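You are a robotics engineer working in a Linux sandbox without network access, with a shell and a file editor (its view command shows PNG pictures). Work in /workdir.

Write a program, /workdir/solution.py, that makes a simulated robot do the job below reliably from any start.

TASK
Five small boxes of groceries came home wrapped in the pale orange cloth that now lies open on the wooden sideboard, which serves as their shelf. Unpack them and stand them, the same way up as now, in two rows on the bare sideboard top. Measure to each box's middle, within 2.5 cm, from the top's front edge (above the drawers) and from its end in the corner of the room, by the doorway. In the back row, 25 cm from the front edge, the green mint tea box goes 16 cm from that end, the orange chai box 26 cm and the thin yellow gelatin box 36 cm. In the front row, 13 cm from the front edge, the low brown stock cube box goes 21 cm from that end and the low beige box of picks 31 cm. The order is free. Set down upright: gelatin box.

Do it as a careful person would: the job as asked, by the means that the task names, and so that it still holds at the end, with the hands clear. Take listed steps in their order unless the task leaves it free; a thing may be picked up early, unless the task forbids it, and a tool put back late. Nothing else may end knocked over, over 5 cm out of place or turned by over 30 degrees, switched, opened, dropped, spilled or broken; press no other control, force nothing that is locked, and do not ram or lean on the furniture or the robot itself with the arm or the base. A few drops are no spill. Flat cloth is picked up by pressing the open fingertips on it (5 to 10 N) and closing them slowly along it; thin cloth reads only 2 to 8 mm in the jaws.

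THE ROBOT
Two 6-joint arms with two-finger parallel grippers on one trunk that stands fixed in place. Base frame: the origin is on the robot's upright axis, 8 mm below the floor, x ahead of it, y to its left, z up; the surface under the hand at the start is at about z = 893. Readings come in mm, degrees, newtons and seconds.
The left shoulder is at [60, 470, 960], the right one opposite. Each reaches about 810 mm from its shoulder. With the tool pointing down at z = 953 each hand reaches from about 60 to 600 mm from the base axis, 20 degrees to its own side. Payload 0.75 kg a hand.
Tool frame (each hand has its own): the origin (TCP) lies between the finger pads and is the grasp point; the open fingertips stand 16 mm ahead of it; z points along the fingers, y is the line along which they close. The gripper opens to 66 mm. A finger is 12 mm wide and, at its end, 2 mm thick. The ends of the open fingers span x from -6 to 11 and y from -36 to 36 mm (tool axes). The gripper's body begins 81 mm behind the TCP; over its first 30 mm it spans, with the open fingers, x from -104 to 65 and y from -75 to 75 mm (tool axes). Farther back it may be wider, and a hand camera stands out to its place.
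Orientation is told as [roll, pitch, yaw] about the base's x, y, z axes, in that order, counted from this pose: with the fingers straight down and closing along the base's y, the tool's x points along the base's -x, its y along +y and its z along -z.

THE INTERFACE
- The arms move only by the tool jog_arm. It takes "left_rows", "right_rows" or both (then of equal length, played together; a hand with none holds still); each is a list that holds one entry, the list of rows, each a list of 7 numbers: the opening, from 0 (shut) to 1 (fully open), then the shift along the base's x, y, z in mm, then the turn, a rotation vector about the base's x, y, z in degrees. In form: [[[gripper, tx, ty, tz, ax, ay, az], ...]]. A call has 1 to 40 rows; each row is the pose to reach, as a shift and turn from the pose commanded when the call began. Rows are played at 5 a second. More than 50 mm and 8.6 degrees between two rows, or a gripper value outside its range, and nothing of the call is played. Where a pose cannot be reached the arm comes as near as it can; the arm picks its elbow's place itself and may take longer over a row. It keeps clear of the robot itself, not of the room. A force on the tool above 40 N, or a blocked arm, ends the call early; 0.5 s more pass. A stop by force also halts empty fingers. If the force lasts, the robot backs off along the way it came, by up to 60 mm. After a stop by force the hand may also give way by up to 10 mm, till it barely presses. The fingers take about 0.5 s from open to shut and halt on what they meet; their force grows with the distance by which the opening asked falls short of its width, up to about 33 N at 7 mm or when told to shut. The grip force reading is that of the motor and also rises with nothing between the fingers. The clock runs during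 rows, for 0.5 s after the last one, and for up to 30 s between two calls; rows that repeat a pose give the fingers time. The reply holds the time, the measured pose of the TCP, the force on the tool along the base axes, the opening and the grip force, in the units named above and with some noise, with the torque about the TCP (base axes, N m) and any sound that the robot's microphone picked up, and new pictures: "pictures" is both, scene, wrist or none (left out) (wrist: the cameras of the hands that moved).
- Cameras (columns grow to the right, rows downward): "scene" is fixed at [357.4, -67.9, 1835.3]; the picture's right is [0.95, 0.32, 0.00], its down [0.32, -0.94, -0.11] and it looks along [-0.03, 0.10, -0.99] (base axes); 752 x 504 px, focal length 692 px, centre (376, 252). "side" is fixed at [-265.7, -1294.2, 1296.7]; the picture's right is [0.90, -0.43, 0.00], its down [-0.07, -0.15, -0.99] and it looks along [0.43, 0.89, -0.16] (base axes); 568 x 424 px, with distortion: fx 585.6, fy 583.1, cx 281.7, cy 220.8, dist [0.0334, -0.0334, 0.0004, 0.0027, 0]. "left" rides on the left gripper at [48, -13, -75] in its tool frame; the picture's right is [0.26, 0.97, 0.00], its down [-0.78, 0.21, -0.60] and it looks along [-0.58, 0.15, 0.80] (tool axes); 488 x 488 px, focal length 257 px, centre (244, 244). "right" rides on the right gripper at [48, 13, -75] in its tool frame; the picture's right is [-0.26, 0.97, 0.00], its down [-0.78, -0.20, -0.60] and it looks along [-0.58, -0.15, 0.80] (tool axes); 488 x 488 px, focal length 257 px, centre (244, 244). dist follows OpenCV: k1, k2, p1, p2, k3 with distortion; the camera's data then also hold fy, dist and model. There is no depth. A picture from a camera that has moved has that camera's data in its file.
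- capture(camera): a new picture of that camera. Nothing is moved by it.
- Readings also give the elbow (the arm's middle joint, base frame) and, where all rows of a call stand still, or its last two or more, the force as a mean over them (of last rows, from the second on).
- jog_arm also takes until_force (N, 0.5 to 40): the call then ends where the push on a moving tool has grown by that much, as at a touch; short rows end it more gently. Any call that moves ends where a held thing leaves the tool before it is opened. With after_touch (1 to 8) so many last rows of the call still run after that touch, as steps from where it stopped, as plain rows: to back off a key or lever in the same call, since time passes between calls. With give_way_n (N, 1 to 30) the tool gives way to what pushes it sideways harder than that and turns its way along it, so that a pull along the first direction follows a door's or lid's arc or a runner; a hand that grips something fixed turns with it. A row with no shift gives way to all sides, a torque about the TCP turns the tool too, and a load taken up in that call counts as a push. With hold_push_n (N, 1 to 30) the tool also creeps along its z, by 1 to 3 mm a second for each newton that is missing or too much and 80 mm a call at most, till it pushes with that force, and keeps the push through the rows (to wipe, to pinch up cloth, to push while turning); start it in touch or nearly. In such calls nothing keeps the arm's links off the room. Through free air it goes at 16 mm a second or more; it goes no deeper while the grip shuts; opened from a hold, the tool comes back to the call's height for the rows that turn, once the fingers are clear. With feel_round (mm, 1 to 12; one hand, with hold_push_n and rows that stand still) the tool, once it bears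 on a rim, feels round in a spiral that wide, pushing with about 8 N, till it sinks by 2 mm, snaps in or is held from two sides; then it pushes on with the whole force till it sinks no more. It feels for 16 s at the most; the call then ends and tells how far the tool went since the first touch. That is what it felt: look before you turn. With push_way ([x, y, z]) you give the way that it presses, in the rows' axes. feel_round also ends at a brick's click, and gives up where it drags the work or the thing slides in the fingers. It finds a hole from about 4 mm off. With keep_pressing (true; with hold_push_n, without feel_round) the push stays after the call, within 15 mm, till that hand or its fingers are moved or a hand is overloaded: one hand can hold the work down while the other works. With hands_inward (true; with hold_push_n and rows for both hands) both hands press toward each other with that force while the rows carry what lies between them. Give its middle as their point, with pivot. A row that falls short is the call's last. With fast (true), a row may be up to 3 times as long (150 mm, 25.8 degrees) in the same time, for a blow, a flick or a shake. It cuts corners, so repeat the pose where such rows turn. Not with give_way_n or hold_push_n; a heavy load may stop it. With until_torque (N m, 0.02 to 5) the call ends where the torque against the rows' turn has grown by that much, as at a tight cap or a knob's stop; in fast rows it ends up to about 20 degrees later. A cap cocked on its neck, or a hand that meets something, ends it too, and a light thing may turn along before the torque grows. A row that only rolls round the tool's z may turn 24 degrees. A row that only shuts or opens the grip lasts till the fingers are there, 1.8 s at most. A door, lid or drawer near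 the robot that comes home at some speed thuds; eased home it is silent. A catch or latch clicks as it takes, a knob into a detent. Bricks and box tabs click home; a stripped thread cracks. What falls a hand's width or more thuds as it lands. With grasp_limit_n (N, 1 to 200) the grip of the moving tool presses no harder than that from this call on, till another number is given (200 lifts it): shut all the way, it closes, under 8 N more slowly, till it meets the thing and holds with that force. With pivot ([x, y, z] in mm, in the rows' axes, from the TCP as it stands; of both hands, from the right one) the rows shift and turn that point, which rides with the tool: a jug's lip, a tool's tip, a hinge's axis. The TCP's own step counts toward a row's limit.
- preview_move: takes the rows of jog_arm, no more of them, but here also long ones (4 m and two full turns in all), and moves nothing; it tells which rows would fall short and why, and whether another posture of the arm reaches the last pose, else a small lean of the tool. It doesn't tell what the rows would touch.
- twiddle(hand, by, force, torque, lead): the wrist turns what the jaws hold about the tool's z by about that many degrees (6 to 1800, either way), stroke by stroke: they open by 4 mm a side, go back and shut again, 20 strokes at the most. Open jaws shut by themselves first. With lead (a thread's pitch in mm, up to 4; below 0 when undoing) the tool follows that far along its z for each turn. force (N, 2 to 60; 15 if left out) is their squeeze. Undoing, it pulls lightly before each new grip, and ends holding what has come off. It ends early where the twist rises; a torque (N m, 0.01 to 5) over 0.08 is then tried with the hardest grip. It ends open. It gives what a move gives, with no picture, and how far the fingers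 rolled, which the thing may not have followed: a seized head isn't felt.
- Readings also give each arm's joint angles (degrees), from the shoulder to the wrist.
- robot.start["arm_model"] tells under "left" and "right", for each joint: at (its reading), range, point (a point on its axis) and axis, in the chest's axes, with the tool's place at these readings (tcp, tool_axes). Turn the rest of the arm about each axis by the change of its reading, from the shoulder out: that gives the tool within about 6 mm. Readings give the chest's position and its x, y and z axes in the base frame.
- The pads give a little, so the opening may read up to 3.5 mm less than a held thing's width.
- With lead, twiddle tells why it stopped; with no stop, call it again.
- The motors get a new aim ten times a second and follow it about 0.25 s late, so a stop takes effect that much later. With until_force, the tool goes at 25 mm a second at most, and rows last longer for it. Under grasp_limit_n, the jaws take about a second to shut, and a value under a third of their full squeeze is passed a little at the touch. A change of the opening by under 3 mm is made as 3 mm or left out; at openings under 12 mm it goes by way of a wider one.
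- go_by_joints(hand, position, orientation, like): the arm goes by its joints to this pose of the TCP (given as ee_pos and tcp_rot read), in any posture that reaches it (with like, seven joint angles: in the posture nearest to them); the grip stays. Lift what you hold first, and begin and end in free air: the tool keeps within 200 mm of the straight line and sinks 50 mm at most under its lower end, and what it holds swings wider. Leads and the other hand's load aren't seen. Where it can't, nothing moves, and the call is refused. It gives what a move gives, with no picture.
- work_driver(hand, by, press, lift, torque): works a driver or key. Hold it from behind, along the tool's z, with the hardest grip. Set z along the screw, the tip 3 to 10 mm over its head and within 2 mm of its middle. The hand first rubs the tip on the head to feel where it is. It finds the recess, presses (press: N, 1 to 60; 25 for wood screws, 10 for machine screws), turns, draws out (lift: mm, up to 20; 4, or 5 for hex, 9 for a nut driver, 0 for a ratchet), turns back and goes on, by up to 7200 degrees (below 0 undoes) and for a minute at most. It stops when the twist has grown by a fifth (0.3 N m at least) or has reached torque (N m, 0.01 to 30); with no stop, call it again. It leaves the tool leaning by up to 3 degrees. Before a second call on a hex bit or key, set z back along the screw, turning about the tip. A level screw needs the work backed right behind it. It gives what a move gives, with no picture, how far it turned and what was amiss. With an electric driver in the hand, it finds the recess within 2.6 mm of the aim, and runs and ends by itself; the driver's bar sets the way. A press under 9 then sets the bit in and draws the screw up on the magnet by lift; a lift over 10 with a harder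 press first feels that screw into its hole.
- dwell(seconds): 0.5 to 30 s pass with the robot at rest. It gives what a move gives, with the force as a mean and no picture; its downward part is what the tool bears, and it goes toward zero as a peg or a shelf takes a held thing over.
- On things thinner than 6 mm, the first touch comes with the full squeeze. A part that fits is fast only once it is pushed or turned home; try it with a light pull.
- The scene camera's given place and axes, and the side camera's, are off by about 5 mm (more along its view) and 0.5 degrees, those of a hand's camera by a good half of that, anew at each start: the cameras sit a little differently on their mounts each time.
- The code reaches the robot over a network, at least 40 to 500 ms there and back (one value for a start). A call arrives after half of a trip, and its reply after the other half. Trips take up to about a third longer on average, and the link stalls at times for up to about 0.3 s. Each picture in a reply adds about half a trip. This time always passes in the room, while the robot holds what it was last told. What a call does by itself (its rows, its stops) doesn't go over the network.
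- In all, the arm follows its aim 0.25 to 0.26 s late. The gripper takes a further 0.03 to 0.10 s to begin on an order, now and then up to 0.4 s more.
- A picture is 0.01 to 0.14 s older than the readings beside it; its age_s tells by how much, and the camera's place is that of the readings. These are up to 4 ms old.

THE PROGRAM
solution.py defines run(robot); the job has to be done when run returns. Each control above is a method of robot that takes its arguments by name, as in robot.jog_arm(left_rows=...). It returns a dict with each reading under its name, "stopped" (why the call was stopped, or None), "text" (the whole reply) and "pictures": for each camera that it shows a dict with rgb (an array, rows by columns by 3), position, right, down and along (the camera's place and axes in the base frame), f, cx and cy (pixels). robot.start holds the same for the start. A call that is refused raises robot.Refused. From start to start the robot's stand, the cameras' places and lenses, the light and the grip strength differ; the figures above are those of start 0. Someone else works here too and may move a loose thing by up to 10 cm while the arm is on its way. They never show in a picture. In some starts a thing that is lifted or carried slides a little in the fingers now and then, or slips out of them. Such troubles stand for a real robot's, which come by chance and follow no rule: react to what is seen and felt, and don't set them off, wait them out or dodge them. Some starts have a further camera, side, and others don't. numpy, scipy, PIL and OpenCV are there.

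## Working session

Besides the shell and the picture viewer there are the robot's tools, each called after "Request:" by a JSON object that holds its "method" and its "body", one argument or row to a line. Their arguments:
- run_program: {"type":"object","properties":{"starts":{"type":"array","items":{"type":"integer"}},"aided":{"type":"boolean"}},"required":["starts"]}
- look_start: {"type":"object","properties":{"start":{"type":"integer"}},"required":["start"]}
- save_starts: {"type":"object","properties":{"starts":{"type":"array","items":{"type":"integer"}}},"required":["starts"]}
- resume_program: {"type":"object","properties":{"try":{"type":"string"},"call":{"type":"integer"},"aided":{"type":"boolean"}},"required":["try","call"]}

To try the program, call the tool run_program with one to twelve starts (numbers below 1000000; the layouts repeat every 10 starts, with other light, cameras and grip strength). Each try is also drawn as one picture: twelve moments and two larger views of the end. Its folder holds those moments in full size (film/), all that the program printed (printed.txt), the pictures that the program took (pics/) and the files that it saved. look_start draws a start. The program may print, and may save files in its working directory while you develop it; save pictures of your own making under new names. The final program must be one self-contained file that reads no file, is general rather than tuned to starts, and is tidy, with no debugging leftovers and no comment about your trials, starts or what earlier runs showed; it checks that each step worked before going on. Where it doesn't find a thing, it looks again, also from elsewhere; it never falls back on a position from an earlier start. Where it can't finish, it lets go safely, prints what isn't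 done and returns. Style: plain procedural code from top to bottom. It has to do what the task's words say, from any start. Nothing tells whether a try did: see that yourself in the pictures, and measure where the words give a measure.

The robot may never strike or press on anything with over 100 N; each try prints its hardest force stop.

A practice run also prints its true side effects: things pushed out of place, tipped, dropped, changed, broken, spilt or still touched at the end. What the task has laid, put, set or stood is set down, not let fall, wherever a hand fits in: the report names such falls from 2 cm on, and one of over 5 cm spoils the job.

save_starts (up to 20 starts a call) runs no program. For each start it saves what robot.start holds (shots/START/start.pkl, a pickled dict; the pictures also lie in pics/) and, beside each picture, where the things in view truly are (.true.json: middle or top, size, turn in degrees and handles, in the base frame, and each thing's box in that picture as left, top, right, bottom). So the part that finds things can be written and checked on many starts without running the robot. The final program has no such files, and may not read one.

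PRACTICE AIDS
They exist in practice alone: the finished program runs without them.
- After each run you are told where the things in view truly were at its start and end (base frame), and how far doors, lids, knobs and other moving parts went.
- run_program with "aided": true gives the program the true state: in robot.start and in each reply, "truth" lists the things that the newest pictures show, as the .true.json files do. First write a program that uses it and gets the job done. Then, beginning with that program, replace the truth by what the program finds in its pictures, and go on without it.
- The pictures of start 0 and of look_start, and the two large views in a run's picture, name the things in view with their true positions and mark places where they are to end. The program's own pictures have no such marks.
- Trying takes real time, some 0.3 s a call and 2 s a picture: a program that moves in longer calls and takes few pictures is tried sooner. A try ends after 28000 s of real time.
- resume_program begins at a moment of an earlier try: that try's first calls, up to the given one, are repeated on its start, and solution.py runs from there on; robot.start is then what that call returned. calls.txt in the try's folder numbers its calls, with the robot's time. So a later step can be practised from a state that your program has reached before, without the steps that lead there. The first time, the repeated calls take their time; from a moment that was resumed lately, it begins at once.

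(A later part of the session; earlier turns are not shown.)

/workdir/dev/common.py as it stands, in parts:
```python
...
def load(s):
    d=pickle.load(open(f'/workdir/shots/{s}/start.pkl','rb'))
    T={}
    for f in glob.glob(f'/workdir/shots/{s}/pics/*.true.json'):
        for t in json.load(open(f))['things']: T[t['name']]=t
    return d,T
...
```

```bash
cd /workdir/dev; cat > arm.py <<'E'
import numpy as np
from scipy.spatial.transform import Rotation as Rot
R0=np.diag([-1.,1,-1])
J=[0,1,3,4,5,6]
def mk(m,chest=np.array([0,0,960.])):
    return dict(at=np.array(m['at'])[J],pt=np.array(m['point'])[J]+chest,ax=np.array([np.array(m['axis'][j])/np.linalg.norm(m['axis'][j]) for j in J]),tcp=np.array(m['tcp'])+chest,R=Rot.from_matrix(np.array(m['tool_axes']).T).as_matrix())
def fk(A,q):
    R=np.eye(3);t=np.zeros(3);ax=[];pt=[]
    for j in range(6):
        a=R@A['ax'][j];p=R@A['pt'][j]+t;ax.append(a);pt.append(p)
        M=Rot.from_rotvec(a*np.radians(q[j]-A['at'][j])).as_matrix()
        R=M@R;t=M@(t-p)+p
    P=R@A['tcp']+t
    Jm=np.array([np.r_[np.cross(a,P-p)*np.pi/180,a] for a,p in zip(ax,pt)]).T
    return P,R@A['R'],Jm
def ik(A,p,R,q):
    q=np.array(q,float)
    for i in range(30):
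        P,Rn,Jm=fk(A,q)
        e=np.r_[p-P,Rot.from_matrix(R@Rn.T).as_rotvec(degrees=True)]
        dq=np.linalg.solve(Jm,e);q+=dq*min(1,15/np.abs(dq).max())
        if np.abs(dq).max()<1e-3:break
    return q
def pose(r,h):
    return np.array(r[h+'_ee_pos'],float), Rot.from_euler('xyz',r[h+'_tcp_rot'],degrees=True).as_matrix()@R0
E
python3 -c "
from arm import *
import pickle
np.set_printoptions(precision=1,suppress=True,linewidth=200)
M,L=pickle.load(open('../runs/003_start1/log.pkl','rb'))
A=mk(M['left'])
for i,(tag,h,(p,R),r) in enumerate(L):
    if h!='left' or 29<i<53 or i>88: continue
    q=np.array(r['left_joint angles'])[J];P,Rr=pose(r,h);Pf,Rf,Jm=fk(A,q)
    qc=ik(A,p+Pf-P,R,q)
    W=np.r_[np.array(r['left_force'])/1000,np.array(r['left_moment'])*np.pi/180]
    tau=Jm.T@W*180/np.pi
    print(tag.ljust(5),'fk',Pf-P,'e',P-p,'q',q,'lag',qc-q,'tau',tau)
"

```

```text
go    fk [-0.5 -0.2 -0.1] e [-1.5  1.4 -0.6] q [ 39.3  22.5  62.2  12.5  86.7 -50.4] lag [ 0.4 -0.3  0.3 -1.  -1.   0.2] tau [ 1.   2.5  6.6 -0.4  4.5  0.1]
dwell fk [-0.5 -0.1 -0.1] e [-1.5  1.3 -0.6] q [ 39.3  22.5  62.2  12.5  86.7 -50.4] lag [ 0.4 -0.3  0.3 -1.  -1.   0.2] tau [ 1.9  2.5  6.6 -0.1  4.4 -0. ]
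dwell fk [-0.5 -0.1 -0.2] e [-1.5  1.3 -0.5] q [ 39.3  22.5  62.2  12.5  86.7 -50.4] lag [ 0.4 -0.3  0.3 -1.  -1.   0.2] tau [ 1.5  2.2  6.4 -0.2  4.4  0. ]
dwell fk [-0.5 -0.1 -0.2] e [-1.5  1.3 -0.5] q [ 39.3  22.5  62.2  12.5  86.7 -50.4] lag [ 0.4 -0.3  0.3 -1.  -1.   0.2] tau [ 1.3  2.5  6.4 -0.3  4.2  0. ]
x3    fk [-0.1 -0.2  0.1] e [-2.7  0.7 -1.3] q [ 39.2  23.   61.5  12.5  86.9 -50.4] lag [ 0.3 -0.1 -0.1 -1.  -0.7 -0. ] tau [ 1.2  2.8  6.4 -0.3  4.1  0. ]
x6    fk [ 0.2  0.4 -0.3] e [-2.4  1.3 -1.1] q [ 38.8  23.6  60.6  12.6  87.4 -50.6] lag [ 0.3 -0.2  0.1 -1.  -1.  -0.1] tau [ 1.5  2.9  6.9 -0.2  4.6  0. ]
x9    fk [-0.1 -0.   0.3] e [-1.9  1.3 -0.9] q [ 38.6  24.2  59.5  12.6  87.8 -50.8] lag [ 0.4 -0.2  0.1 -1.  -0.9  0.1] tau [ 1.8  2.6  6.5 -0.1  4.5  0. ]
x12   fk [-0.3 -0.1 -0.3] e [-2.4  0.7 -0.7] q [ 38.5  24.8  58.6  12.6  88.2 -50.8] lag [ 0.3 -0.3  0.3 -1.  -1.  -0.1] tau [ 1.4  2.7  6.7 -0.2  4.6  0. ]
x15   fk [-0.2  0.   0.5] e [-2.2  0.9 -0.7] q [ 38.2  25.4  57.5  12.7  88.7 -51. ] lag [ 0.3 -0.2  0.2 -1.  -1.  -0. ] tau [ 1.7  2.9  6.8 -0.1  4.7  0.1]
x18   fk [-0.   0.4 -0.6] e [-2.8  0.8 -0.6] q [ 38.   26.   56.7  12.7  89.1 -51.1] lag [ 0.3 -0.3  0.3 -1.  -1.2 -0.2] tau [ 1.4  2.6  6.5 -0.2  4.7  0. ]
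x15   fk [0.1 0.3 0.2] e [ 0.3  0.7 -0.8] q [ 38.   26.   56.6  12.7  89.1 -51.1] lag [ 0.5 -0.8  1.2 -1.  -1.4  0. ] tau [ 0.5  0.1  1.4 -0.   1.3 -0. ]
x12   fk [-0.2 -0.2  0.2] e [ 2.6  0.9 -4.6] q [ 38.1  26.   57.3  12.7  88.7 -51.1] lag [ 0.7 -1.4  1.4 -1.1 -1.4  0.2] tau [-1.  -2.4 -4.1 -0.  -2.4  0. ]
x9    fk [-0.2  0.1  0.1] e [  2.8   0.5 -11.6] q [ 38.3  26.   58.6  12.7  88.2 -51.1] lag [ 0.7 -2.   1.1 -1.1 -1.3  0.3] tau [-1.3 -1.9 -5.7  0.  -4.1 -0. ]
x6    fk [0.1 0.3 0.3] e [  3.3  -0.2 -16.2] q [ 38.5  26.   59.4  12.7  87.9 -50.9] lag [ 0.7 -2.6  1.1 -1.1 -1.4  0.3] tau [-1.5 -1.3 -6.4  0.  -5.  -0. ]
x3    fk [-0.  -0.2 -0.2] e [  3.8   0.1 -17.1] q [ 38.7  25.6  60.3  12.7  87.5 -50.9] lag [ 0.7 -2.7  1.2 -1.2 -1.4  0.5] tau [-2.2 -1.1 -6.6 -0.2 -5.3 -0. ]
x0    fk [-0.4  0.1  0.4] e [  4.1   0.1 -17.3] q [ 38.9  25.   61.2  12.7  87.2 -50.7] lag [ 0.8 -2.8  1.2 -1.2 -1.4  0.5] tau [-1.3 -1.1 -6.3  0.1 -4.9 -0. ]
x-3   fk [-0.   0.1  0.3] e [  3.8  -0.9 -16.6] q [ 39.2  24.5  61.9  12.7  86.8 -50.5] lag [ 0.7 -2.8  1.3 -1.2 -1.3  0.4] tau [-1.5 -1.7 -6.9  0.1 -5.2 -0.1]
x-6   fk [ 0.1 -0.4  0.3] e [  3.2  -0.9 -16.3] q [ 39.5  23.9  62.8  12.7  86.4 -50.3] lag [ 0.7 -2.6  1.  -1.3 -1.2  0.4] tau [-1.3 -1.3 -6.5  0.2 -4.9 -0. ]
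x-9   fk [-0.2  0.2 -0.4] e [  3.5  -0.2 -17. ] q [ 39.6  23.3  64.   12.7  86.  -50.3] lag [ 0.8 -2.7  1.1 -1.3 -1.4  0.5] tau [-1.8 -0.6 -6.3 -0.  -5.1  0. ]
x-12  fk [ 0.  -0.1 -0.2] e [  3.5  -0.5 -16.2] q [ 39.9  22.8  64.6  12.6  85.7 -50.1] lag [ 0.7 -2.6  1.1 -1.2 -1.3  0.5] tau [-1.4 -1.1 -6.3  0.2 -4.8  0. ]
x-15  fk [-0.1 -0.3  0.2] e [  2.8  -0.4 -16.1] q [ 40.2  22.1  65.6  12.6  85.3 -49.9] lag [ 0.7 -2.4  0.8 -1.3 -1.1  0.6] tau [-1.4 -1.2 -6.4  0.2 -4.7 -0. ]
x-18  fk [-0.2  0.2  0.2] e [  3.3  -1.  -16. ] q [ 40.4  21.7  66.2  12.6  85.1 -49.7] lag [ 0.7 -2.6  1.1 -1.3 -1.3  0.5] tau [-1.4 -0.7 -6.   0.1 -4.6 -0. ]
x-15  fk [ 0.3  0.2 -0.2] e [ -0.1  -1.  -16.1] q [ 40.4  21.7  66.3  12.6  85.  -49.7] lag [ 0.4 -2.1  0.2 -1.3 -0.9  0.3] tau [-0.1  3.2  2.1 -0.2  0.   0. ]
x-12  fk [-0.4 -0.  -0.6] e [ -1.2  -0.7 -12.4] q [ 40.3  21.7  65.7  12.6  85.3 -49.7] lag [ 0.3 -1.6  0.2 -1.2 -1.   0.1] tau [ 0.8  2.8  4.  -0.1  1.9  0. ]
x-9   fk [-0.3  0.  -0.5] e [-2.4 -0.1 -9.2] q [ 40.1  21.7  65.1  12.6  85.6 -49.8] lag [ 0.3 -1.1 -0.  -1.2 -1.   0. ] tau [ 0.5  3.4  4.9 -0.3  2.3  0. ]
x-6   fk [-0.2 -0.   0.2] e [-2.5  0.8 -4.1] q [ 39.8  21.6  64.2  12.6  85.9 -50.1] lag [ 0.4 -0.4 -0.2 -1.2 -0.8  0.2] tau [1.3 2.7 5.1 0.1 3.1 0.1]
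x-3   fk [0.6 0.5 0.2] e [-3.5  0.6 -0.5] q [ 39.6  21.7  63.4  12.5  86.1 -50.2] lag [ 0.2  0.1 -0.3 -1.  -0.6  0. ] tau [ 1.5  2.6  6.7 -0.   4.4 -0. ]
x0    fk [-0.  -0.1  0.2] e [-3.7  0.5  0.1] q [ 39.5  22.2  62.5  12.5  86.5 -50.3] lag [ 0.2  0.1 -0.2 -1.  -0.7  0. ] tau [ 1.3  1.6  5.6 -0.   4.   0. ]
y3    fk [0.1 0.4 0.1] e [-1.4 -0.5  0.2] q [ 39.1  22.2  62.5  12.5  86.5 -50.7] lag [ 0.2 -0.4  0.6 -0.9 -0.9  0. ] tau [-0.  -1.6 -1.7  0.2 -0.6  0. ]
z3    fk [-0.2  0.   0. ] e [  1.   -2.5 -20.1] q [ 39.5  24.8  61.5  12.3  86.9 -50.3] lag [ 0.2 -2.5  0.2 -0.8 -0.5  0.2] tau [-0.2  1.4 -2.2 -0.  -2.9  0. ]
z6    fk [-0.   0.2  0.2] e [  0.2  -1.1 -21.3] q [ 39.4  24.8  61.1  12.3  87.7 -50.3] lag [ 0.2 -2.4 -0.1 -0.8 -0.7  0.3] tau [ 0.5  4.   2.7 -0.3  0.1  0. ]
z9    fk [-0.   0.3 -0.2] e [  0.2  -1.2 -20.8] q [ 39.4  24.8  60.5  12.3  88.2 -50.3] lag [ 0.2 -2.3 -0.2 -0.8 -0.7  0.4] tau [ 0.6  4.4  2.8 -0.3  0.  -0. ]
z12   fk [0.1 0.3 0.4] e [  0.   -1.2 -20.1] q [ 39.4  24.8  59.7  12.3  88.9 -50.1] lag [ 0.2 -2.2 -0.2 -0.8 -0.6  0.3] tau [ 0.5  3.7  2.8 -0.3  0.4 -0. ]
z15   fk [-0.   0.3 -0. ] e [ -0.1  -1.  -20.1] q [ 39.4  24.8  59.2  12.3  89.4 -50. ] lag [ 0.2 -2.1 -0.4 -0.8 -0.6  0.3] tau [ 0.5  3.9  2.9 -0.3  0.4 -0. ]
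z18   fk [-0.2  0.3  0.2] e [  0.5  -1.3 -17. ] q [ 39.4  24.8  58.   12.3  90.2 -49.9] lag [ 0.2 -2.   0.  -0.8 -0.7  0.4] tau [ 0.5  3.6  3.5 -0.3  1.1 -0. ]
z15   fk [-0.1 -0.3  0.4] e [  1.2  -1.4 -14. ] q [ 39.4  24.8  58.   12.3  89.9 -49.9] lag [ 0.3 -2.   0.6 -0.8 -1.   0.3] tau [-0.5 -1.8 -6.2  0.3 -4.6  0. ]
z12   fk [-0.4 -0.2  0.1] e [  1.4  -1.4 -15. ] q [ 39.4  24.8  58.8  12.3  89.3 -49.9] lag [ 0.3 -2.2  0.7 -0.8 -1.1  0.2] tau [-0.5 -1.5 -6.4  0.3 -4.9  0. ]
z9    fk [-0.4  0.   0.3] e [  1.5  -1.7 -15.8] q [ 39.4  24.8  59.5  12.3  88.7 -50. ] lag [ 0.3 -2.3  0.8 -0.8 -1.1  0.1] tau [-0.6 -1.3 -6.4  0.3 -5.   0. ]
z6    fk [-0.4 -0.5  0.4] e [  2.   -1.6 -16. ] q [ 39.4  24.8  60.1  12.3  88.  -50. ] lag [ 0.3 -2.3  0.7 -0.8 -1.   0.1] tau [-0.5 -0.8 -5.8  0.3 -4.7  0. ]
z3    fk [-0.5 -0.   0.3] e [  1.8  -1.8 -15.6] q [ 39.4  24.8  60.6  12.3  87.7 -50.2] lag [ 0.3 -2.5  1.1 -0.8 -1.3  0.1] tau [-0.7 -1.4 -6.5  0.3 -5.   0. ]
z0    fk [ 0.3  0.5 -0.6] e [  1.5  -1.5 -17.5] q [ 39.3  24.8  61.7  12.3  86.8 -50.4] lag [ 0.3 -2.5  0.8 -0.8 -1.2  0. ] tau [-0.9 -1.1 -6.8  0.2 -5.4  0. ]
z-3   fk [0.3 0.3 0.2] e [  1.8  -1.6 -16.5] q [ 39.3  24.7  62.1  12.3  86.3 -50.4] lag [ 0.3 -2.4  0.9 -0.8 -1.1 -0. ] tau [-1.5 -1.8 -7.  -0.  -5.2  0. ]
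z-6   fk [0.5 0.3 0.6] e [  1.2  -1.2 -17.3] q [ 39.3  24.6  62.9  12.3  85.7 -50.6] lag [ 0.3 -2.4  0.6 -0.8 -1.   0. ] tau [-0.2 -1.1 -6.3  0.4 -4.9  0. ]
z-9   fk [0.4 0.4 0.7] e [  1.1  -1.1 -17.2] q [ 39.3  24.5  63.6  12.3  85.1 -50.7] lag [ 0.3 -2.3  0.5 -0.8 -1.   0. ] tau [-0.9 -1.  -6.5  0.2 -5.1  0. ]
z-12  fk [ 0.3  0.6 -0.2] e [  1.3  -1.3 -16.5] q [ 39.3  24.5  64.2  12.3  84.5 -50.8] lag [ 0.3 -2.4  0.8 -0.7 -1.1 -0. ] tau [-0.5 -0.9 -6.7  0.3 -5.3 -0. ]
z-15  fk [0.3 0.1 0.8] e [  0.9  -0.9 -17.2] q [ 39.3  24.4  64.9  12.4  83.9 -50.9] lag [ 0.3 -2.3  0.5 -0.8 -0.9  0. ] tau [-0.9 -0.9 -6.2  0.1 -4.8  0. ]
z-18  fk [0.1 0.3 0.6] e [  1.2  -1.1 -16.1] q [ 39.3  24.4  65.3  12.4  83.5 -51.1] lag [ 0.3 -2.4  0.8 -0.8 -1.2  0.1] tau [-1.1 -1.  -6.3  0.1 -4.8  0. ]
z-15  fk [0.1 0.3 0.2] e [  1.2  -1.1 -18.7] q [ 39.3  24.4  65.3  12.4  83.5 -51.1] lag [ 0.3 -2.4  0.3 -0.8 -0.7  0.2] tau [-0.9  0.4 -3.9 -0.1 -3.8  0. ]
z-12  fk [ 0.4  0.1 -0. ] e [ -0.5   0.2 -21.7] q [ 39.3  24.4  65.3  12.4  84.  -51.1] lag [ 0.3 -2.2 -0.4 -0.9 -0.6  0.3] tau [ 0.2  4.3  2.3 -0.4 -0.5 -0. ]
z-9   fk [ 0.2  0.3 -0.2] e [ -0.4   0.  -21.4] q [ 39.3  24.4  64.7  12.4  84.6 -51.1] lag [ 0.3 -2.3 -0.3 -0.9 -0.6  0.4] tau [ 0.3  4.   2.6 -0.3  0.  -0. ]
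z-6   fk [ 0.1  0.4 -0. ] e [ -0.4   0.  -21.4] q [ 39.3  24.4  64.1  12.4  85.2 -51.1] lag [ 0.3 -2.2 -0.4 -0.9 -0.6  0.5] tau [ 0.6  4.4  2.8 -0.3 -0.  -0.1]
z-3   fk [ 0.1  0.1 -0.2] e [ -0.1  -0.1 -20. ] q [ 39.3  24.4  63.3  12.4  85.8 -50.8] lag [ 0.3 -2.1 -0.3 -0.9 -0.7  0.4] tau [-0.3  3.8  2.5 -0.5  0.1 -0. ]
z0    fk [ 0.5  0.  -0.1] e [ -0.4  -0.1 -19.4] q [ 39.3  24.4  62.6  12.4  86.4 -50.8] lag [ 0.3 -2.  -0.4 -0.9 -0.6  0.5] tau [ 0.1  3.9  2.8 -0.4  0.2 -0. ]
rnd   fk [ 0.1 -0.1 -0.1] e [-1.6  4.7 -0.9] q [ 40.4  24.5  61.7  10.4  83.9 -48.8] lag [ 0.7 -0.1  0.1 -1.1 -1.5  0.7] tau [ 0.4  2.2  6.4 -0.3  4.8 -0. ]
rnd   fk [0.4 0.6 0.2] e [  1.6  -1.7 -16.5] q [ 36.5  20.1  68.3  15.3  80.6 -54.7] lag [ 0.2 -2.5  0.9 -0.6 -1.3  0.2] tau [-0.9 -0.6 -6.2  0.3 -4.8 -0. ]
rnd   fk [ 0.   0.3 -0.2] e [-1.2  3.1 -0.6] q [ 39.6  29.   49.4  13.4  89.6 -50.6] lag [ 0.5 -0.1  0.  -0.9 -1.   0.2] tau [ 1.2  2.9  6.8 -0.1  5.3 -0. ]
rnd   fk [ 0.3  0.4 -0.4] e [  1.7  -0.4 -15.9] q [ 42.9  24.4  64.1   6.2  85.8 -46.3] lag [ 0.6 -2.5  1.1 -1.3 -1.5  0.7] tau [-1.3 -1.2 -6.7 -0.1 -5.  -0. ]
rnd   fk [-0.1  0.2 -0.2] e [  0.2  -1.  -16.9] q [ 39.1  24.1  58.2  13.4  87.  -49.4] lag [ 0.1 -2.   0.2 -0.3 -1.  -0.2] tau [ 0.7  3.8  3.5 -0.3  1.1  0. ]
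rnd   fk [-0.  -0.2 -0.6] e [-2.1  2.3  0.6] q [ 39.5  26.7  57.   11.2  89.2 -48.3] lag [ 0.5  0.1 -0.1 -1.1 -0.8  0.2] tau [ 0.6  2.4  5.6 -0.3  4.  -0.1]
rnd   fk [0.  0.2 0.1] e [  2.9  -1.2 -15. ] q [ 40.7  21.   61.9   3.5  89.2 -43.9] lag [ 0.6 -2.3  0.8 -1.1 -1.   0.6] tau [-0.8 -0.9 -6.2 -0.1 -4.9 -0. ]
rnd   fk [ 0.1 -0.  -0.4] e [-3.   1.8  0.1] q [ 38.6  26.3  56.3  15.5  90.5 -42. ] lag [ 0.1  0.2 -0.3 -0.5 -0.7  0.3] tau [ 1.7  1.6  5.2 -0.1  4.1  0. ]
rnd   fk [-0.3 -0.6 -0. ] e [  1.7  -1.4 -13.4] q [ 38.   15.   73.4  16.   81.6 -50.2] lag [ 0.4 -2.3  1.  -0.9 -1.5  0.2] tau [-0.8 -0.6 -5.9  0.3 -4.4  0. ]
rnd   fk [-0.1  0.2  0.1] e [-1.7  3.   0.2] q [ 43.8  22.8  60.6   7.   85.9 -49.2] lag [ 0.5  0.2 -0.2 -1.  -0.7  0.3] tau [-0.2  2.4  6.2 -0.4  4.2 -0. ]
rnd   fk [ 0.1  0.4 -0.1] e [-2.   0.8  2.2] q [ 40.5  23.7  62.5  14.6  84.5 -50.5] lag [ 0.2  0.   0.3 -0.7 -0.9 -0.1] tau [ 1.1  0.5  3.2 -0.1  2.5  0. ]
rnd   fk [-0.5 -0.3 -0.3] e [  2.2  -1.5 -13.9] q [ 35.4  13.8  79.6  20.   75.3 -54.8] lag [ 0.3 -2.4  1.  -0.5 -1.4  0.1] tau [-1.  -0.3 -5.6  0.4 -4.  -0. ]
```

```bash
cd /workdir
cat > dev/motion.py <<'E'
import cv2
import numpy as np

JOINTS = [0, 1, 3, 4, 5, 6]
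UP = np.array([0.0, 0.0, 1.0])


def rotation(vector_deg):
    return cv2.Rodrigues(np.radians(np.asarray(vector_deg, float)))[0]


def turn_of(matrix):
    return np.degrees(cv2.Rodrigues(np.ascontiguousarray(matrix))[0].ravel())


def pose_of(axes, origin):
    pose = np.eye(4)
    pose[:3, :3], pose[:3, 3] = axes, origin
    return pose


def between(a, b, share):
    turn = turn_of(b[:3, :3] @ a[:3, :3].T)
    return pose_of(rotation(share * turn) @ a[:3, :3], a[:3, 3] + share * (b[:3, 3] - a[:3, 3]))


def step_of(a, b):
    return np.r_[b[:3, 3] - a[:3, 3], turn_of(b[:3, :3] @ a[:3, :3].T)]


def make_arm(start, name):
    model = start["arm_model"][name]
    chest = pose_of(np.array(start["chest axes"]).T, start["chest position"])
    left, _, right = np.linalg.svd(np.array(model["tool_axes"]).T)
    axes = np.array(model["axis"])[JOINTS] @ chest[:3, :3].T
    arm = dict(name=name, at=np.array(model["at"])[JOINTS],
               points=np.array(model["point"])[JOINTS] @ chest[:3, :3].T + chest[:3, 3],
               axes=axes / np.linalg.norm(axes, axis=1, keepdims=True),
               home=chest @ pose_of(left @ right, model["tcp"]),
               play=np.array([0.2, 1.0, 0.55, 0.15, 0.3, 0.2]), lag=np.zeros(6), taut=np.zeros(6, bool), grip=1.0)
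    read_arm(arm, start)
    return arm


def forward(arm, angles):
    chain, axes, points = np.eye(4), [], []
    for axis, point, angle in zip(arm["axes"], arm["points"], angles - arm["at"]):
        axes.append(chain[:3, :3] @ axis)
        points.append(chain[:3, :3] @ point + chain[:3, 3])
        turn = rotation(axis * angle)
        chain = chain @ pose_of(turn, point - turn @ point)
    tool = chain @ arm["home"]
    return tool, np.c_[np.radians(np.cross(axes, tool[:3, 3] - np.array(points))), axes].T


def inverse(arm, target, angles):
    for _ in range(25):
        tool, jacobian = forward(arm, angles)
        change = np.linalg.solve(jacobian.T @ jacobian + 1e-4 * np.eye(6), jacobian.T @ step_of(tool, target))
        angles = angles + change * min(1.0, 10 / max(np.abs(change).max(), 1e-9))
        angles[2] = max(angles[2], 20)
        if np.abs(change).max() < 0.005:
            break
    return angles


def read_arm(arm, reply):
    name = arm["name"]
    angles = np.array(reply[name + "_joint angles"])[JOINTS]
    tool, jacobian = forward(arm, angles)
    miss = np.array(reply[name + "_ee_pos"]) - tool[:3, 3]
    place = jacobian[:3]
    arm["angles"] = angles + place.T @ np.linalg.solve(place @ place.T + 2 * np.eye(3), miss)
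    arm["tool"] = pose_of(forward(arm, arm["angles"])[0][:3, :3], reply[name + "_ee_pos"])
    arm["width"] = reply[name + "_width"]


def jog(robot, arm, targets, pace=25.0, grip=None, **options):
    if grip is not None:
        arm["grip"] = grip
    angles, lag = arm["angles"], arm["lag"]
    shift = forward(arm, angles)[0][:3, 3] - arm["tool"][:3, 3]
    origin = last = forward(arm, angles + lag)[0]
    rows, here, anchor = [], arm["tool"], angles
    for target in targets:
        step = step_of(here, target)
        count = int(max(np.linalg.norm(step[:3]) / pace, np.linalg.norm(step[3:]) / (0.2 * pace))) + 1
        for k in range(1, count + 1):
            pose = between(here, target, k / count)
            pose[:3, 3] += shift
            angles = inverse(arm, pose, angles)
            moves = np.abs(angles - anchor) > 0.06
            lag = np.where(moves, np.sign(angles - anchor) * arm["play"], lag)
            anchor = np.where(moves, angles, anchor)
            aim = forward(arm, angles + lag)[0]
            step = step_of(last, aim)
            parts = int(max(np.linalg.norm(step[:3]) / 48, np.linalg.norm(step[3:]) / 8.2)) + 1
            rows += [[arm["grip"]] + step_of(origin, between(last, aim, j / parts)).tolist() for j in range(1, parts + 1)]
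            last = aim
        here = target
    assert len(rows) <= 40, len(rows)
    before, lag_before = arm["angles"], arm["lag"]
    options.setdefault("pictures", "none")
    reply = robot.jog_arm(**{arm["name"] + "_rows": [rows]}, **options)
    read_arm(arm, reply)
    way = np.sign(lag)
    short = (angles - arm["angles"]) * way
    moved = (arm["angles"] - before) * way > 0.12
    if not reply["stopped"]:
        learn = moved & arm["taut"] & (lag * lag_before < 0)
        arm["play"] = np.clip(arm["play"] + learn * 0.25 * np.clip(short, -1, 1), 0.05, 2.5)
    arm["taut"] = moved | (arm["taut"] & (lag == lag_before))
    arm["lag"] = np.where(moved, way * arm["play"], np.clip(lag + angles - arm["angles"], -arm["play"], arm["play"]))
    return reply
E
cat > solution.py <<'E'
import numpy as np, pickle, sys
sys.path.insert(0,'/workdir/dev')
from motion import *
np.set_printoptions(precision=2,suppress=True,linewidth=200)
LOG=[]
def ori(u,tilt):
    t=np.radians(tilt)
    z=-np.cos(t)*UP-np.sin(t)*u
    x=np.cos(t)*u-np.sin(t)*UP
    return np.stack([x,np.cross(z,x),z],1)
def run(robot):
    A={h:make_arm(robot.start,h) for h in('left','right')}
    def go(h,p,R,tag='',pic=None,**kw):
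        a=A[h];t=pose_of(R,p)
        r=jog(robot,a,[t],pictures=pic or 'none',**kw)
        print(tag,h,'err',step_of(t,a['tool']),'play',a['play'],'q4 %.0f'%a['angles'][2],'F %.0f'%np.linalg.norm(r[h+'_force']),r['stopped'] or '')
        if pic: LOG.append((tag,h,a['tool'].copy(),a['angles'].copy(),dict(r)))
    Y=np.array([0,1.,0])
    T={t['name']:t for t in (robot.start['truth']['things'] if isinstance(robot.start['truth'],dict) else robot.start['truth'])}
    LOG.append(('start','left',A['left']['tool'],A['left']['angles'],dict(robot.start)))
    PL=np.array([140,230,1120.]);PR=np.array([140,-230,1120.])
    go('right',PR,ori(-Y,0),'park',pace=35)
    go('left',PL,ori(Y,0),'park',pic='scene',pace=35)
    r=LOG[-1][-1]['truth'];T.update({t['name']:t for t in (r['things'] if isinstance(r,dict) else r)})
    a=np.radians(T['sideboard top']['yaw']);u=-np.array([np.cos(a),np.sin(a),0]);v=np.array([u[1],-u[0],0]);c=np.array(T['sideboard top']['top'])
    def top(n):
        t=T[n];return np.array(t['centre'][:2]+[t['foot_top_z'][1]],float)
    def tilt_for(h,p,back,lo):
        s=1 if h=='left' else -1
        for t in range(lo,60,2):
            R=ori(u*s,t)
            if max(np.linalg.norm(p-R[:,2]*(200+b)-[60,470*s,960]) for b in (0,back))<585: break
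        return R
    def visit(h,n,backs,lo=0):
        p=top(n)-UP*5
        R=tilt_for(h,p,backs[0],lo)
        for k,b in enumerate(backs):
            q=p-R[:,2]*b
            q[2]=max(q[2],p[2]+45)
            go(h,q,R,f'{n[:5]}{b}',pic='wrist',pace=30)
        return p,R
    go('left',c+u*400-v*80+UP*190,ori(u,0),'mid',pic='wrist',pace=35)
    go('left',c+u*380-v*80+UP*190,ori(v,30),'survey',pic='wrist',pace=35)
    go('left',c+u*400-v*80+UP*190,ori(u,0),'mid',pace=35)
    p,R=visit('left','mint tea box',[110,50])
    rng=np.random.default_rng(0)
    for k in range(8):
        go('left',p-R[:,2]*65+rng.uniform(-5,5,3),rotation(rng.normal(0,1.5,3))@R,'rnd',pic='wrist' if k==7 else None)
    go('left',p-R[:,2]*110+UP*20,R,'up')
    visit('left','gelatin box',[110,55],10)
    go('left',c+u*410+v*60+UP*110,ori(u,16),'goal',pic='wrist',pace=35)
    go('left',PL,ori(Y,0),'park',pace=35)
    p,R=visit('right','chai box',[110,50])
    go('right',p-R[:,2]*110,R,'up')
    visit('right','stock cubes box',[140,90],10)
    pickle.dump((T,LOG),open('log.pkl','wb'))
E
```

```text
(no output)
```

Request:
{"method": "run_program", "body": {
  "starts": [13],
  "aided": true
}}

```text
start 13: the program ran to its end; ended at 54 s after 25 calls; force stops 0; side effects: none; picture: runs/004_start13/film.png
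truly, at the start (base frame, mm): mint tea box middle [418.0, 63.0, 923.0], turned 93.0 degrees; sideboard top top [500.0, -135.0, 888.0], turned -87.0 degrees; chai box middle [424.0, -77.0, 923.0], turned 93.0 degrees; gelatin box middle [538.0, 69.0, 933.0], turned 93.0 degrees; stock cubes box middle [544.0, -71.0, 908.0], turned 93.0 degrees; picks box middle [491.0, -4.0, 908.0], turned 93.0 degrees; microfibre cloth middle [491.0, -4.0, 891.0], its own corners [[608.0, -96.0, 891.0], [586.0, 107.0, 892.0], [381.0, 86.0, 891.0], [403.0, -118.0, 891.0]], 100% lying open; tealights drawer middle [421.0, 398.0, 754.0], slid to 0.0 (shut 0.0, open 260.0); batteries drawer middle [441.0, -31.0, 754.0], slid to 0.0 (shut 0.0, open 260.0); matches drawer middle [431.0, 184.0, 754.0], slid to 0.0 (shut 0.0, open 260.0); key dish middle [508.0, -305.0, 906.0], turned 93.0 degrees; bulbs drawer middle [452.0, -245.0, 754.0], slid to 0.0 (shut 0.0, open 260.0)
truly, at the end (base frame, mm): mint tea box middle [418.0, 63.0, 923.0], turned 93.0 degrees; sideboard top top [500.0, -135.0, 888.0], turned -87.0 degrees; chai box middle [424.0, -77.0, 923.0], turned 93.0 degrees; gelatin box middle [538.0, 69.0, 933.0], turned 93.0 degrees; stock cubes box middle [544.0, -71.0, 908.0], turned 93.0 degrees; picks box middle [491.0, -4.0, 908.0], turned 93.0 degrees; microfibre cloth middle [491.0, -4.0, 891.0], its own corners [[608.0, -96.0, 891.0], [586.0, 107.0, 892.0], [381.0, 86.0, 891.0], [403.0, -118.0, 891.0]], 100% lying open; key dish middle [508.0, -305.0, 906.0], turned 93.0 degrees; batteries drawer middle [441.0, -31.0, 754.0], slid to 0.0 (shut 0.0, open 260.0); air fryer plug middle [692.0, -406.0, 1053.0], turned -87.0 degrees; matches drawer middle [431.0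, 184.0, 754.0], slid to 0.0 (shut 0.0, open 260.0); air fryer cord middle [679.0, -489.0, 917.0]
truly, parts that move: tealights drawer slides from 0 (shut) to 260 (open) mm: 0 at the start, 0 to 0 on the way, 0 at the end; batteries drawer slides from 0 (shut) to 260 (open) mm: 0 at the start, 0 to 0 on the way, 0 at the end; matches drawer slides from 0 (shut) to 260 (open) mm: 0 at the start, 0 to 0 on the way, 0 at the end; bulbs drawer slides from 0 (shut) to 260 (open) mm: 0 at the start, 0 to 0 on the way, 0 at the end; pegs drawer slides from 0 (shut) to 260 (open) mm: 0 at the start, 0 to 0 on the way, 0 at the end; stamps drawer slides from 0 (shut) to 260 (open) mm: 0 at the start, 0 to 0 on the way, 0 at the end; air fryer temperature dial turns from 0 (shut) to 270 (open) degrees: 0 at the start, 0 to 0 on the way, 0 at the end; keys drawer slides from 0 (shut) to 260 (open) mm: 0 at the start, 0 to 0 on the way, 0 at the end
play [0.2  1.   0.55 0.15 0.3  0.2 ] q4 97 F 14 
park left err [ 0.6  -1.2   1.3   0.18  0.68  0.16] play [0.2  1.   0.55 0.15 0.3  0.2 ] q4 97 F 14 
mid left err [-0.88 -0.96 -2.3  -0.48  0.6  -0.29] play [0.16 1.   0.55 0.15 0.3  0.2 ] q4 77 F 18 
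survey left err [ 1.88 -0.09 -2.2   1.18  0.55  5.9 ] play [0.16 1.   0.55 0.15 0.3  0.2 ] q4 50 F 26 
mid left err [ 0.12  0.14 -0.6   1.84  0.55 -0.46] play [0.16 1.25 0.8  0.05 0.55 0.2 ] q4 75 F 21 
mint 110 left err [-0.7   1.12 -4.83  0.98  0.34  0.18] play [0.16 1.18 0.89 0.17 0.55 0.2 ] q4 45 F 29 
mint 50 left err [ -1.05   1.53 -13.14   0.97   0.78  -0.12] play [0.16 1.18 0.64 0.17 0.55 0.15] q4 58 F 15 
rnd left err [ 0.32 -0.47  9.28 -0.47 -0.34 -0.11] play [0.16 1.13 0.39 0.2  0.3  0.16] q4 53 F 9 
rnd left err [ 0.32 -0.77  1.55  0.   -0.1   0.43] play [0.18 1.13 0.51 0.24 0.36 0.29] q4 57 F 28 
rnd left err [-0.18  2.09  1.69 -0.01 -0.15 -0.2 ] play [0.21 1.26 0.64 0.23 0.38 0.29] q4 53 F 26 
rnd left err [-1.41  1.5  -4.    0.51  0.39  0.01] play [0.21 1.26 0.44 0.23 0.38 0.29] q4 55 F 7 
rnd left err [ 1.84 -3.21  3.52 -0.57 -0.51 -0.05] play [0.23 1.34 0.19 0.22 0.4  0.3 ] q4 53 F 9 
rnd left err [-1.79  0.14 -2.36  0.22  0.29  0.17] play [0.2  1.37 0.19 0.22 0.44 0.23] q4 53 F 20 
rnd left err [ 1.53 -1.87  2.25 -0.48 -0.28  0.07] play [0.2  1.42 0.19 0.22 0.43 0.23] q4 53 F 17 
rnd left err [-2.35  2.35 -4.53  0.66  0.6   0.01] play [0.2  1.47 0.19 0.23 0.45 0.23] q4 53 F 27 
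up left err [ 3.2  -1.68 -1.03  0.1   0.04  0.08] play [0.2  1.47 0.19 0.23 0.45 0.23] q4 34 F 31 
gelat110 left err [ 0.82  1.07 -0.99 -0.81  0.28  0.7 ] play [0.2  1.47 0.19 0.05 0.2  0.23] q4 43 F 24 
gelat55 left err [-1.89 -1.71  2.9  -0.29 -0.45 -0.3 ] play [0.15 1.47 0.06 0.08 0.2  0.23] q4 45 F 9 
goal left err [ 0.94 -0.08  8.5  -0.94 -0.29 -0.2 ] play [0.06 1.42 0.06 0.08 0.05 0.23] q4 62 F 25 
park left err [-0.2   1.3   6.5  -0.11 -0.87 -0.34] play [0.05 1.42 0.06 0.08 0.05 0.21] q4 97 F 8 
chai 110 right err [  0.5   -2.52 -10.33  -1.06   0.93   0.21] play [0.15 0.89 0.8  0.15 0.3  0.2 ] q4 47 F 28 
chai 50 right err [-1.15 -0.03 -8.44 -0.66  0.87  0.16] play [0.14 0.89 0.72 0.15 0.3  0.2 ] q4 58 F 28 
up right err [ 0.7   1.08  7.47  0.56 -0.74 -0.14] play [0.16 0.89 0.47 0.15 0.2  0.14] q4 44 F 29 
stock140 right err [-0.01 -1.42 -0.96  0.21  0.23 -0.66] play [0.16 0.89 0.47 0.15 0.05 0.17] q4 45 F 29 
stock90 right err [-1.37 -0.37 -0.01  0.05  0.11  0.04] play [0.16 0.89 0.3  0.18 0.05 0.17] q4 48 F 7
```

```bash
cd /workdir; cat > solution.py <<'E'
import numpy as np, pickle, sys
sys.path.insert(0,'/workdir/dev')
from motion import *
np.set_printoptions(precision=2,suppress=True,linewidth=200)
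LOG=[]
def ori(u,tilt):
    t=np.radians(tilt)
    z=-np.cos(t)*UP-np.sin(t)*u
    x=np.cos(t)*u-np.sin(t)*UP
    return np.stack([x,np.cross(z,x),z],1)
class Spy:
    def __init__(s,r): s.r=r
    def jog_arm(s,**k):
        r=s.r.jog_arm(**k);LOG.append((k,dict(r)));return r
def run(robot):
    A={h:make_arm(robot.start,h) for h in('left','right')}
    spy=Spy(robot)
    def go(h,p,R,**kw):
        a=A[h];t=pose_of(R,p)
        a['play']=np.array([0.22,1.3,0.55,0.15,0.3,0.2])
        r=jog(spy,a,[t]+[t]*kw.pop('hold',0),**kw)
    Y=np.array([0,1.,0])
    go('right',[140,-230,1120.],ori(-Y,0),pace=35)
    rng=np.random.default_rng(0)
    for P,R in (([420,110,1040.],ori(Y,5)),([530,90,1020.],ori(Y,35)),([430,250,960.],ori(Y,10))):
        P=np.array(P)
        go('left',P+UP*30*0+Y*30,R)
        go('left',P,R)
        for k in range(24):
            go('left',P+rng.uniform(-1,1,3)*[4,12][k//12],rotation(rng.normal(0,[.5,2][k//12],3))@R,pace=[25,5][k%2],hold=[0,0,2,2][k%4])
    s=dict(robot.start);s.pop('pictures')
    pickle.dump((s,LOG),open('log.pkl','wb'))
E
```

```text
(no output)
```

Request:
{"method": "run_program", "body": {
  "starts": [13]
}}

```text
start 13: the program ran to its end; ended at 137 s after 79 calls; force stops 0; side effects: none; picture: runs/005_start13/film.png
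truly, at the start (base frame, mm): mint tea box middle [418.0, 63.0, 923.0], turned 93.0 degrees; sideboard top top [500.0, -135.0, 888.0], turned -87.0 degrees; chai box middle [424.0, -77.0, 923.0], turned 93.0 degrees; gelatin box middle [538.0, 69.0, 933.0], turned 93.0 degrees; stock cubes box middle [544.0, -71.0, 908.0], turned 93.0 degrees; picks box middle [491.0, -4.0, 908.0], turned 93.0 degrees; microfibre cloth middle [491.0, -4.0, 891.0], its own corners [[608.0, -96.0, 891.0], [586.0, 107.0, 892.0], [381.0, 86.0, 891.0], [403.0, -118.0, 891.0]], 100% lying open; tealights drawer middle [421.0, 398.0, 754.0], slid to 0.0 (shut 0.0, open 260.0); batteries drawer middle [441.0, -31.0, 754.0], slid to 0.0 (shut 0.0, open 260.0); matches drawer middle [431.0, 184.0, 754.0], slid to 0.0 (shut 0.0, open 260.0); key dish middle [508.0, -305.0, 906.0], turned 93.0 degrees; bulbs drawer middle [452.0, -245.0, 754.0], slid to 0.0 (shut 0.0, open 260.0)
truly, at the end (base frame, mm): mint tea box middle [418.0, 63.0, 923.0], turned 93.0 degrees; sideboard top top [500.0, -135.0, 888.0], turned -87.0 degrees; chai box middle [424.0, -77.0, 923.0], turned 93.0 degrees; gelatin box middle [538.0, 69.0, 933.0], turned 93.0 degrees; stock cubes box middle [544.0, -71.0, 908.0], turned 93.0 degrees; picks box middle [491.0, -4.0, 908.0], turned 93.0 degrees; matches drawer middle [431.0, 184.0, 754.0], slid to 0.0 (shut 0.0, open 260.0); tealights drawer middle [421.0, 398.0, 754.0], slid to 0.0 (shut 0.0, open 260.0); microfibre cloth middle [491.0, -4.0, 891.0], its own corners [[608.0, -96.0, 891.0], [586.0, 107.0, 892.0], [381.0, 86.0, 891.0], [403.0, -118.0, 891.0]], 100% lying open; batteries drawer middle [441.0, -31.0, 754.0], slid to 0.0 (shut 0.0, open 260.0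); stamps drawer middle [431.0, 184.0, 605.0], slid to 0.0 (shut 0.0, open 260.0); keys drawer middle [421.0, 398.0, 605.0], slid to 0.0 (shut 0.0, open 260.0); key dish middle [508.0, -305.0, 906.0], turned 93.0 degrees
truly, parts that move: tealights drawer slides from 0 (shut) to 260 (open) mm: 0 at the start, 0 to 0 on the way, 0 at the end; batteries drawer slides from 0 (shut) to 260 (open) mm: 0 at the start, 0 to 0 on the way, 0 at the end; matches drawer slides from 0 (shut) to 260 (open) mm: 0 at the start, 0 to 0 on the way, 0 at the end; bulbs drawer slides from 0 (shut) to 260 (open) mm: 0 at the start, 0 to 0 on the way, 0 at the end; stamps drawer slides from 0 (shut) to 260 (open) mm: 0 at the start, 0 to 0 on the way, 0 at the end; pegs drawer slides from 0 (shut) to 260 (open) mm: 0 at the start, 0 to 0 on the way, 0 at the end; keys drawer slides from 0 (shut) to 260 (open) mm: 0 at the start, 0 to 0 on the way, 0 at the end
```

```bash
cd /workdir/dev; cat > sysid.py <<'E'
from motion import *
import pickle,sys
from PIL import Image, ImageDraw
np.set_printoptions(precision=2,suppress=True,linewidth=200)
s,L=pickle.load(open('../runs/005_start13/log.pkl','rb'))
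a=make_arm(s,'left');C=a['tool'].copy();qc=a['angles'].copy()
data=[]
for k,r in L:
    if 'left_rows' not in k: continue
    path=[]
    for row in k['left_rows'][0]:
        P=pose_of(rotation(row[4:])@C[:3,:3],C[:3,3]+row[1:4]);qc=inverse(a,P,qc);path.append(qc)
    C=P;q0=a['angles'].copy();read_arm(a,r)
    data.append((np.array(path),q0,a['angles'].copy(),r))
for i,(p,q0,q1,r) in enumerate(data[:54]):
    print(i,len(p),'dq',q1-q0,'lag',p[-1]-q1,'F',np.round(r['left_force']))
E
python3 sysid.py
```

```text
0 19 dq [ 19.32  22.72 -23.9    4.81  -1.21 -70.1 ] lag [ 0.52  0.16 -0.33 -1.   -0.44 -0.19] F [-16.  14.  -8.]
1 2 dq [ 2.93  4.47 -8.83 -1.39  3.28  2.6 ] lag [ 0.54 -0.   -0.1  -1.27 -0.58  0.35] F [-17.  18. -10.]
2 1 dq [ 0.14  0.23  0.96 -0.19 -1.96  0.5 ] lag [ 0.55 -0.22  0.6  -1.27 -0.71  0.32] F [ 5. -5.  8.]
3 2 dq [-0.55 -1.2   0.15  0.38  0.45 -0.8 ] lag [ 0.18 -2.69  0.82 -0.79 -0.99  0.13] F [ 7. -9. -2.]
4 3 dq [ 0.53  1.42 -2.83  0.11  1.26  0.6 ] lag [ 0.52  0.14 -0.13 -0.91 -0.43  0.3 ] F [-16.  16.  -9.]
5 4 dq [ 0.29 -0.82  2.77 -0.9  -1.32  0.5 ] lag [ 0.6  -2.45  0.93 -1.23 -0.72  0.28] F [ 19. -19.   9.]
6 1 dq [-0.64  0.35 -1.84  0.98  1.33 -0.9 ] lag [ 0.3  -0.05  0.08 -0.99 -0.47  0.26] F [-20.  17. -10.]
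7 2 dq [ 0.32  0.34  0.93 -0.39 -0.64  0.7 ] lag [ 0.61  0.02  0.79 -1.3  -0.78  0.37] F [ 4. -2.  6.]
8 3 dq [ 0.08 -1.36  0.51 -1.21  0.78  0.4 ] lag [ 0.61 -2.03  0.19 -1.04 -0.32  0.39] F [ 17. -15.   6.]
9 4 dq [-0.39  2.03 -2.3   1.9   0.19  0.1 ] lag [ 0.23 -0.11  0.09 -0.74 -0.58  0.49] F [-19.  17. -11.]
10 1 dq [ 0.2  -2.77  3.87  0.   -2.09 -0.5 ] lag [ 0.56 -2.46  0.93 -1.2  -0.91 -0.05] F [ 19. -18.   9.]
11 2 dq [ 0.62  1.89 -2.44 -1.29  1.47 -0.3 ] lag [ 0.56 -0.21  0.35 -1.16 -0.89  0.  ] F [-17.  18. -10.]
12 3 dq [-0.56 -0.39  1.3   1.02 -1.4   0.  ] lag [ 0.21 -2.47  0.75 -0.9  -0.75 -0.01] F [ 13. -14.   3.]
13 4 dq [-0.53 -2.19  3.02  0.49 -1.48 -0.5 ] lag [ 0.25 -2.21  0.47 -0.88 -0.53  0.31] F [ 21. -19.   8.]
14 2 dq [-1.09  3.85 -6.4   1.2   7.57 -3.  ] lag [ 0.27 -0.09 -0.01 -0.95 -0.4   0.1 ] F [-19.  17. -11.]
15 5 dq [  2.     5.46 -10.89  -4.6    4.63   2.2 ] lag [ 0.56 -0.08 -0.   -1.34 -0.36  0.36] F [-20.  21. -12.]
16 4 dq [-0.59 -6.42 10.92  2.1  -6.17  4.  ] lag [ 0.16 -2.75  1.44 -0.85 -1.16  0.33] F [ 22. -21.   9.]
17 7 dq [-0.72  0.12  3.57 -1.91 -3.44 -5.6 ] lag [ 0.36 -0.03  0.98 -1.46 -1.06  0.22] F [ 3. -3.  7.]
18 2 dq [ 1.12 -6.42  6.06  1.41 -4.13 -0.2 ] lag [ 0.63 -2.54  1.23 -0.92 -1.3   0.18] F [ 20. -18.   9.]
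19 5 dq [-2.87  4.95 -4.44  3.97  2.53 -1.9 ] lag [ 0.21 -0.07  0.11 -0.8  -0.67  0.14] F [-19.  15. -10.]
20 3 dq [ 3.69 -2.69  2.21 -4.47 -0.49  5.9 ] lag [ 0.68 -2.46  1.07 -1.27 -0.89  0.52] F [ 20. -17.   8.]
21 7 dq [ -2.78   6.52 -11.71   4.67   7.04  -0.1 ] lag [ 0.24 -0.2   0.17 -0.99 -0.46  0.33] F [-11.   8.  -4.]
22 2 dq [ 2.52 -1.26  1.39 -3.89  0.37 -2.9 ] lag [ 0.7  -2.75  1.29 -1.49 -0.81  0.01] F [ 21. -21.  10.]
23 6 dq [-0.92  1.59  2.01  0.59 -4.48  1.  ] lag [ 0.08 -0.18  0.66 -0.74 -0.96  0.23] F [-4.  4.  2.]
24 3 dq [-1.17  0.38 -2.87  1.51  3.38  0.4 ] lag [ 0.21 -0.24  0.27 -0.86 -0.46  0.21] F [-18.  16. -10.]
25 7 dq [-1.37 -2.34  3.58  3.91 -4.49 -0.6 ] lag [ 0.27 -2.66  1.16 -0.88 -1.03  0.11] F [ 22. -21.  10.]
26 6 dq [-14.52   4.77   3.18  22.89 -18.21 -18.7 ] lag [ 0.28 -0.33  0.12 -0.63 -1.36 -0.01] F [-22.  11.  -5.]
27 2 dq [ 3.31  4.66 -8.68 -1.3   1.94  4.5 ] lag [ 0.48 -0.1  -0.58 -1.08 -0.37  0.21] F [-25.  14.  -8.]
28 1 dq [-0.56  0.18 -0.27  0.    0.48 -1.6 ] lag [ 0.09 -2.86  1.22 -0.54 -0.78 -0.3 ] F [ 26. -16.   5.]
29 2 dq [ 0.51 -0.43  1.66  0.38 -1.23  0.4 ] lag [ 0.55 -3.18  1.36 -0.68 -1.39  0.36] F [ 30. -16.   6.]
30 3 dq [-0.25  2.71 -6.73 -0.48  3.36  1.8 ] lag [ 0.21 -0.57  0.36 -1.12 -0.67  0.28] F [-28.  15. -10.]
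31 4 dq [-0.2  -3.51  6.72  0.   -3.47 -0.6 ] lag [ 0.14 -3.    1.07 -0.69 -1.09  0.01] F [ 28. -16.   7.]
32 1 dq [ 0.42  2.44 -4.38 -0.8   2.7   1.6 ] lag [ 0.43 -0.17 -0.16 -0.91 -0.54  0.05] F [-20.  12.  -6.]
33 2 dq [-0.72  0.41 -0.69  0.99  0.4  -2.3 ] lag [ 0.16 -0.58  0.42 -0.78 -0.67 -0.  ] F [-6.  2.  1.]
34 3 dq [ 0.83 -0.93  2.62 -0.62 -2.46  1.  ] lag [ 0.43 -3.06  1.21 -0.85 -1.32  0.05] F [ 31. -18.   6.]
35 4 dq [-0.77 -1.22  1.66  1.01  0.47 -0.4 ] lag [ 0.09 -2.77  0.54 -0.52 -0.29 -0.31] F [ 29. -17.   5.]
36 1 dq [ 0.91  2.21 -5.3  -1.    2.4   1.3 ] lag [ 0.51 -0.53  0.37 -1.11 -0.88  0.01] F [-27.  16. -10.]
37 2 dq [-0.87  0.19  1.33  0.8  -1.25 -1.2 ] lag [ 0.11 -3.27  1.52 -0.59 -1.29 -0.55] F [ 32. -18.   7.]
38 3 dq [ 0.62 -1.56  1.28 -0.89 -0.35  0.2 ] lag [ 0.42 -3.09  1.24 -0.99 -0.99  0.24] F [ 31. -16.   7.]
39 4 dq [-0.51 -0.5   2.51  1.29 -0.18 -0.7 ] lag [ 0.15 -3.04  1.17 -0.76 -1.04 -0.16] F [ 29. -17.   6.]
40 1 dq [-0.9   3.55 -8.99 -0.6   4.44 -0.2 ] lag [ 0.19 -0.91  1.05 -1.03 -1.18 -0.63] F [-26.  14. -10.]
41 3 dq [-0.01  0.54  2.18  1.8  -1.46  0.2 ] lag [ 0.07 -1.01  1.55 -0.53 -1.42  0.04] F [ 4. -2.  6.]
42 3 dq [ 1.01 -3.22  4.72 -1.2  -4.36 -2.4 ] lag [ 0.47 -3.41  1.65 -1.09 -1.43 -0.11] F [ 28. -14.   6.]
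43 6 dq [-0.93 -5.02  9.9   2.49 -3.39 -4.9 ] lag [ 0.16 -3.11  1.19 -0.68 -1.26 -0.4 ] F [ 28. -15.   5.]
44 2 dq [  1.73   7.39 -16.54  -6.48   8.26  11.6 ] lag [ 0.68 -0.34 -0.3  -1.55 -0.42  0.33] F [-26.  16.  -9.]
45 7 dq [-1.78 -3.08  8.66  6.09 -0.73 -3.2 ] lag [ 0.18 -3.06  1.09 -0.61 -1.05 -0.44] F [ 30. -16.   6.]
46 4 dq [ 2.47 -0.29 -3.05 -6.4  -2.96  1.9 ] lag [ 0.64 -2.91  0.08 -1.28 -0.97  0.37] F [ 1.  0. -7.]
47 11 dq [ -2.54  11.23 -18.45   7.28  11.96   3.2 ] lag [ 0.21 -1.22  1.55 -0.78 -1.1  -0.5 ] F [-0. -1.  3.]
48 1 dq [ 1.84 -5.96 11.46 -2.78 -7.63 -4.  ] lag [ 0.55 -3.37  1.98 -1.42 -1.41 -0.31] F [ 30. -16.   8.]
49 7 dq [ 0.52 -0.95 -2.01 -5.13  5.64  2.4 ] lag [ 0.55 -2.85  0.16 -1.15 -0.05  0.2 ] F [13. -8. -0.]
50 4 dq [-2.83 -1.49  7.26  4.61 -7.43 -7.7 ] lag [ 0.16 -3.27  1.38 -0.8  -1.22 -0.18] F [ 30. -16.   8.]
51 6 dq [ 0.46  2.08 -3.52  0.99  2.38 -1.8 ] lag [ 0.43 -0.7   0.63 -0.41 -0.86 -0.47] F [-29.  15.  -9.]
52 9 dq [ -5.56 -36.14  60.98 -21.48 -14.11  -4.2 ] lag [ 0.27 -1.89  0.92 -1.31 -1.3   0.68] F [16. -8.  2.]
53 2 dq [ 3.95  3.92 -2.89 -1.02 -0.6   4.2 ] lag [ 0.72  0.15 -0.1  -1.16 -1.31  1.15] F [-12.   8.  -2.]
```

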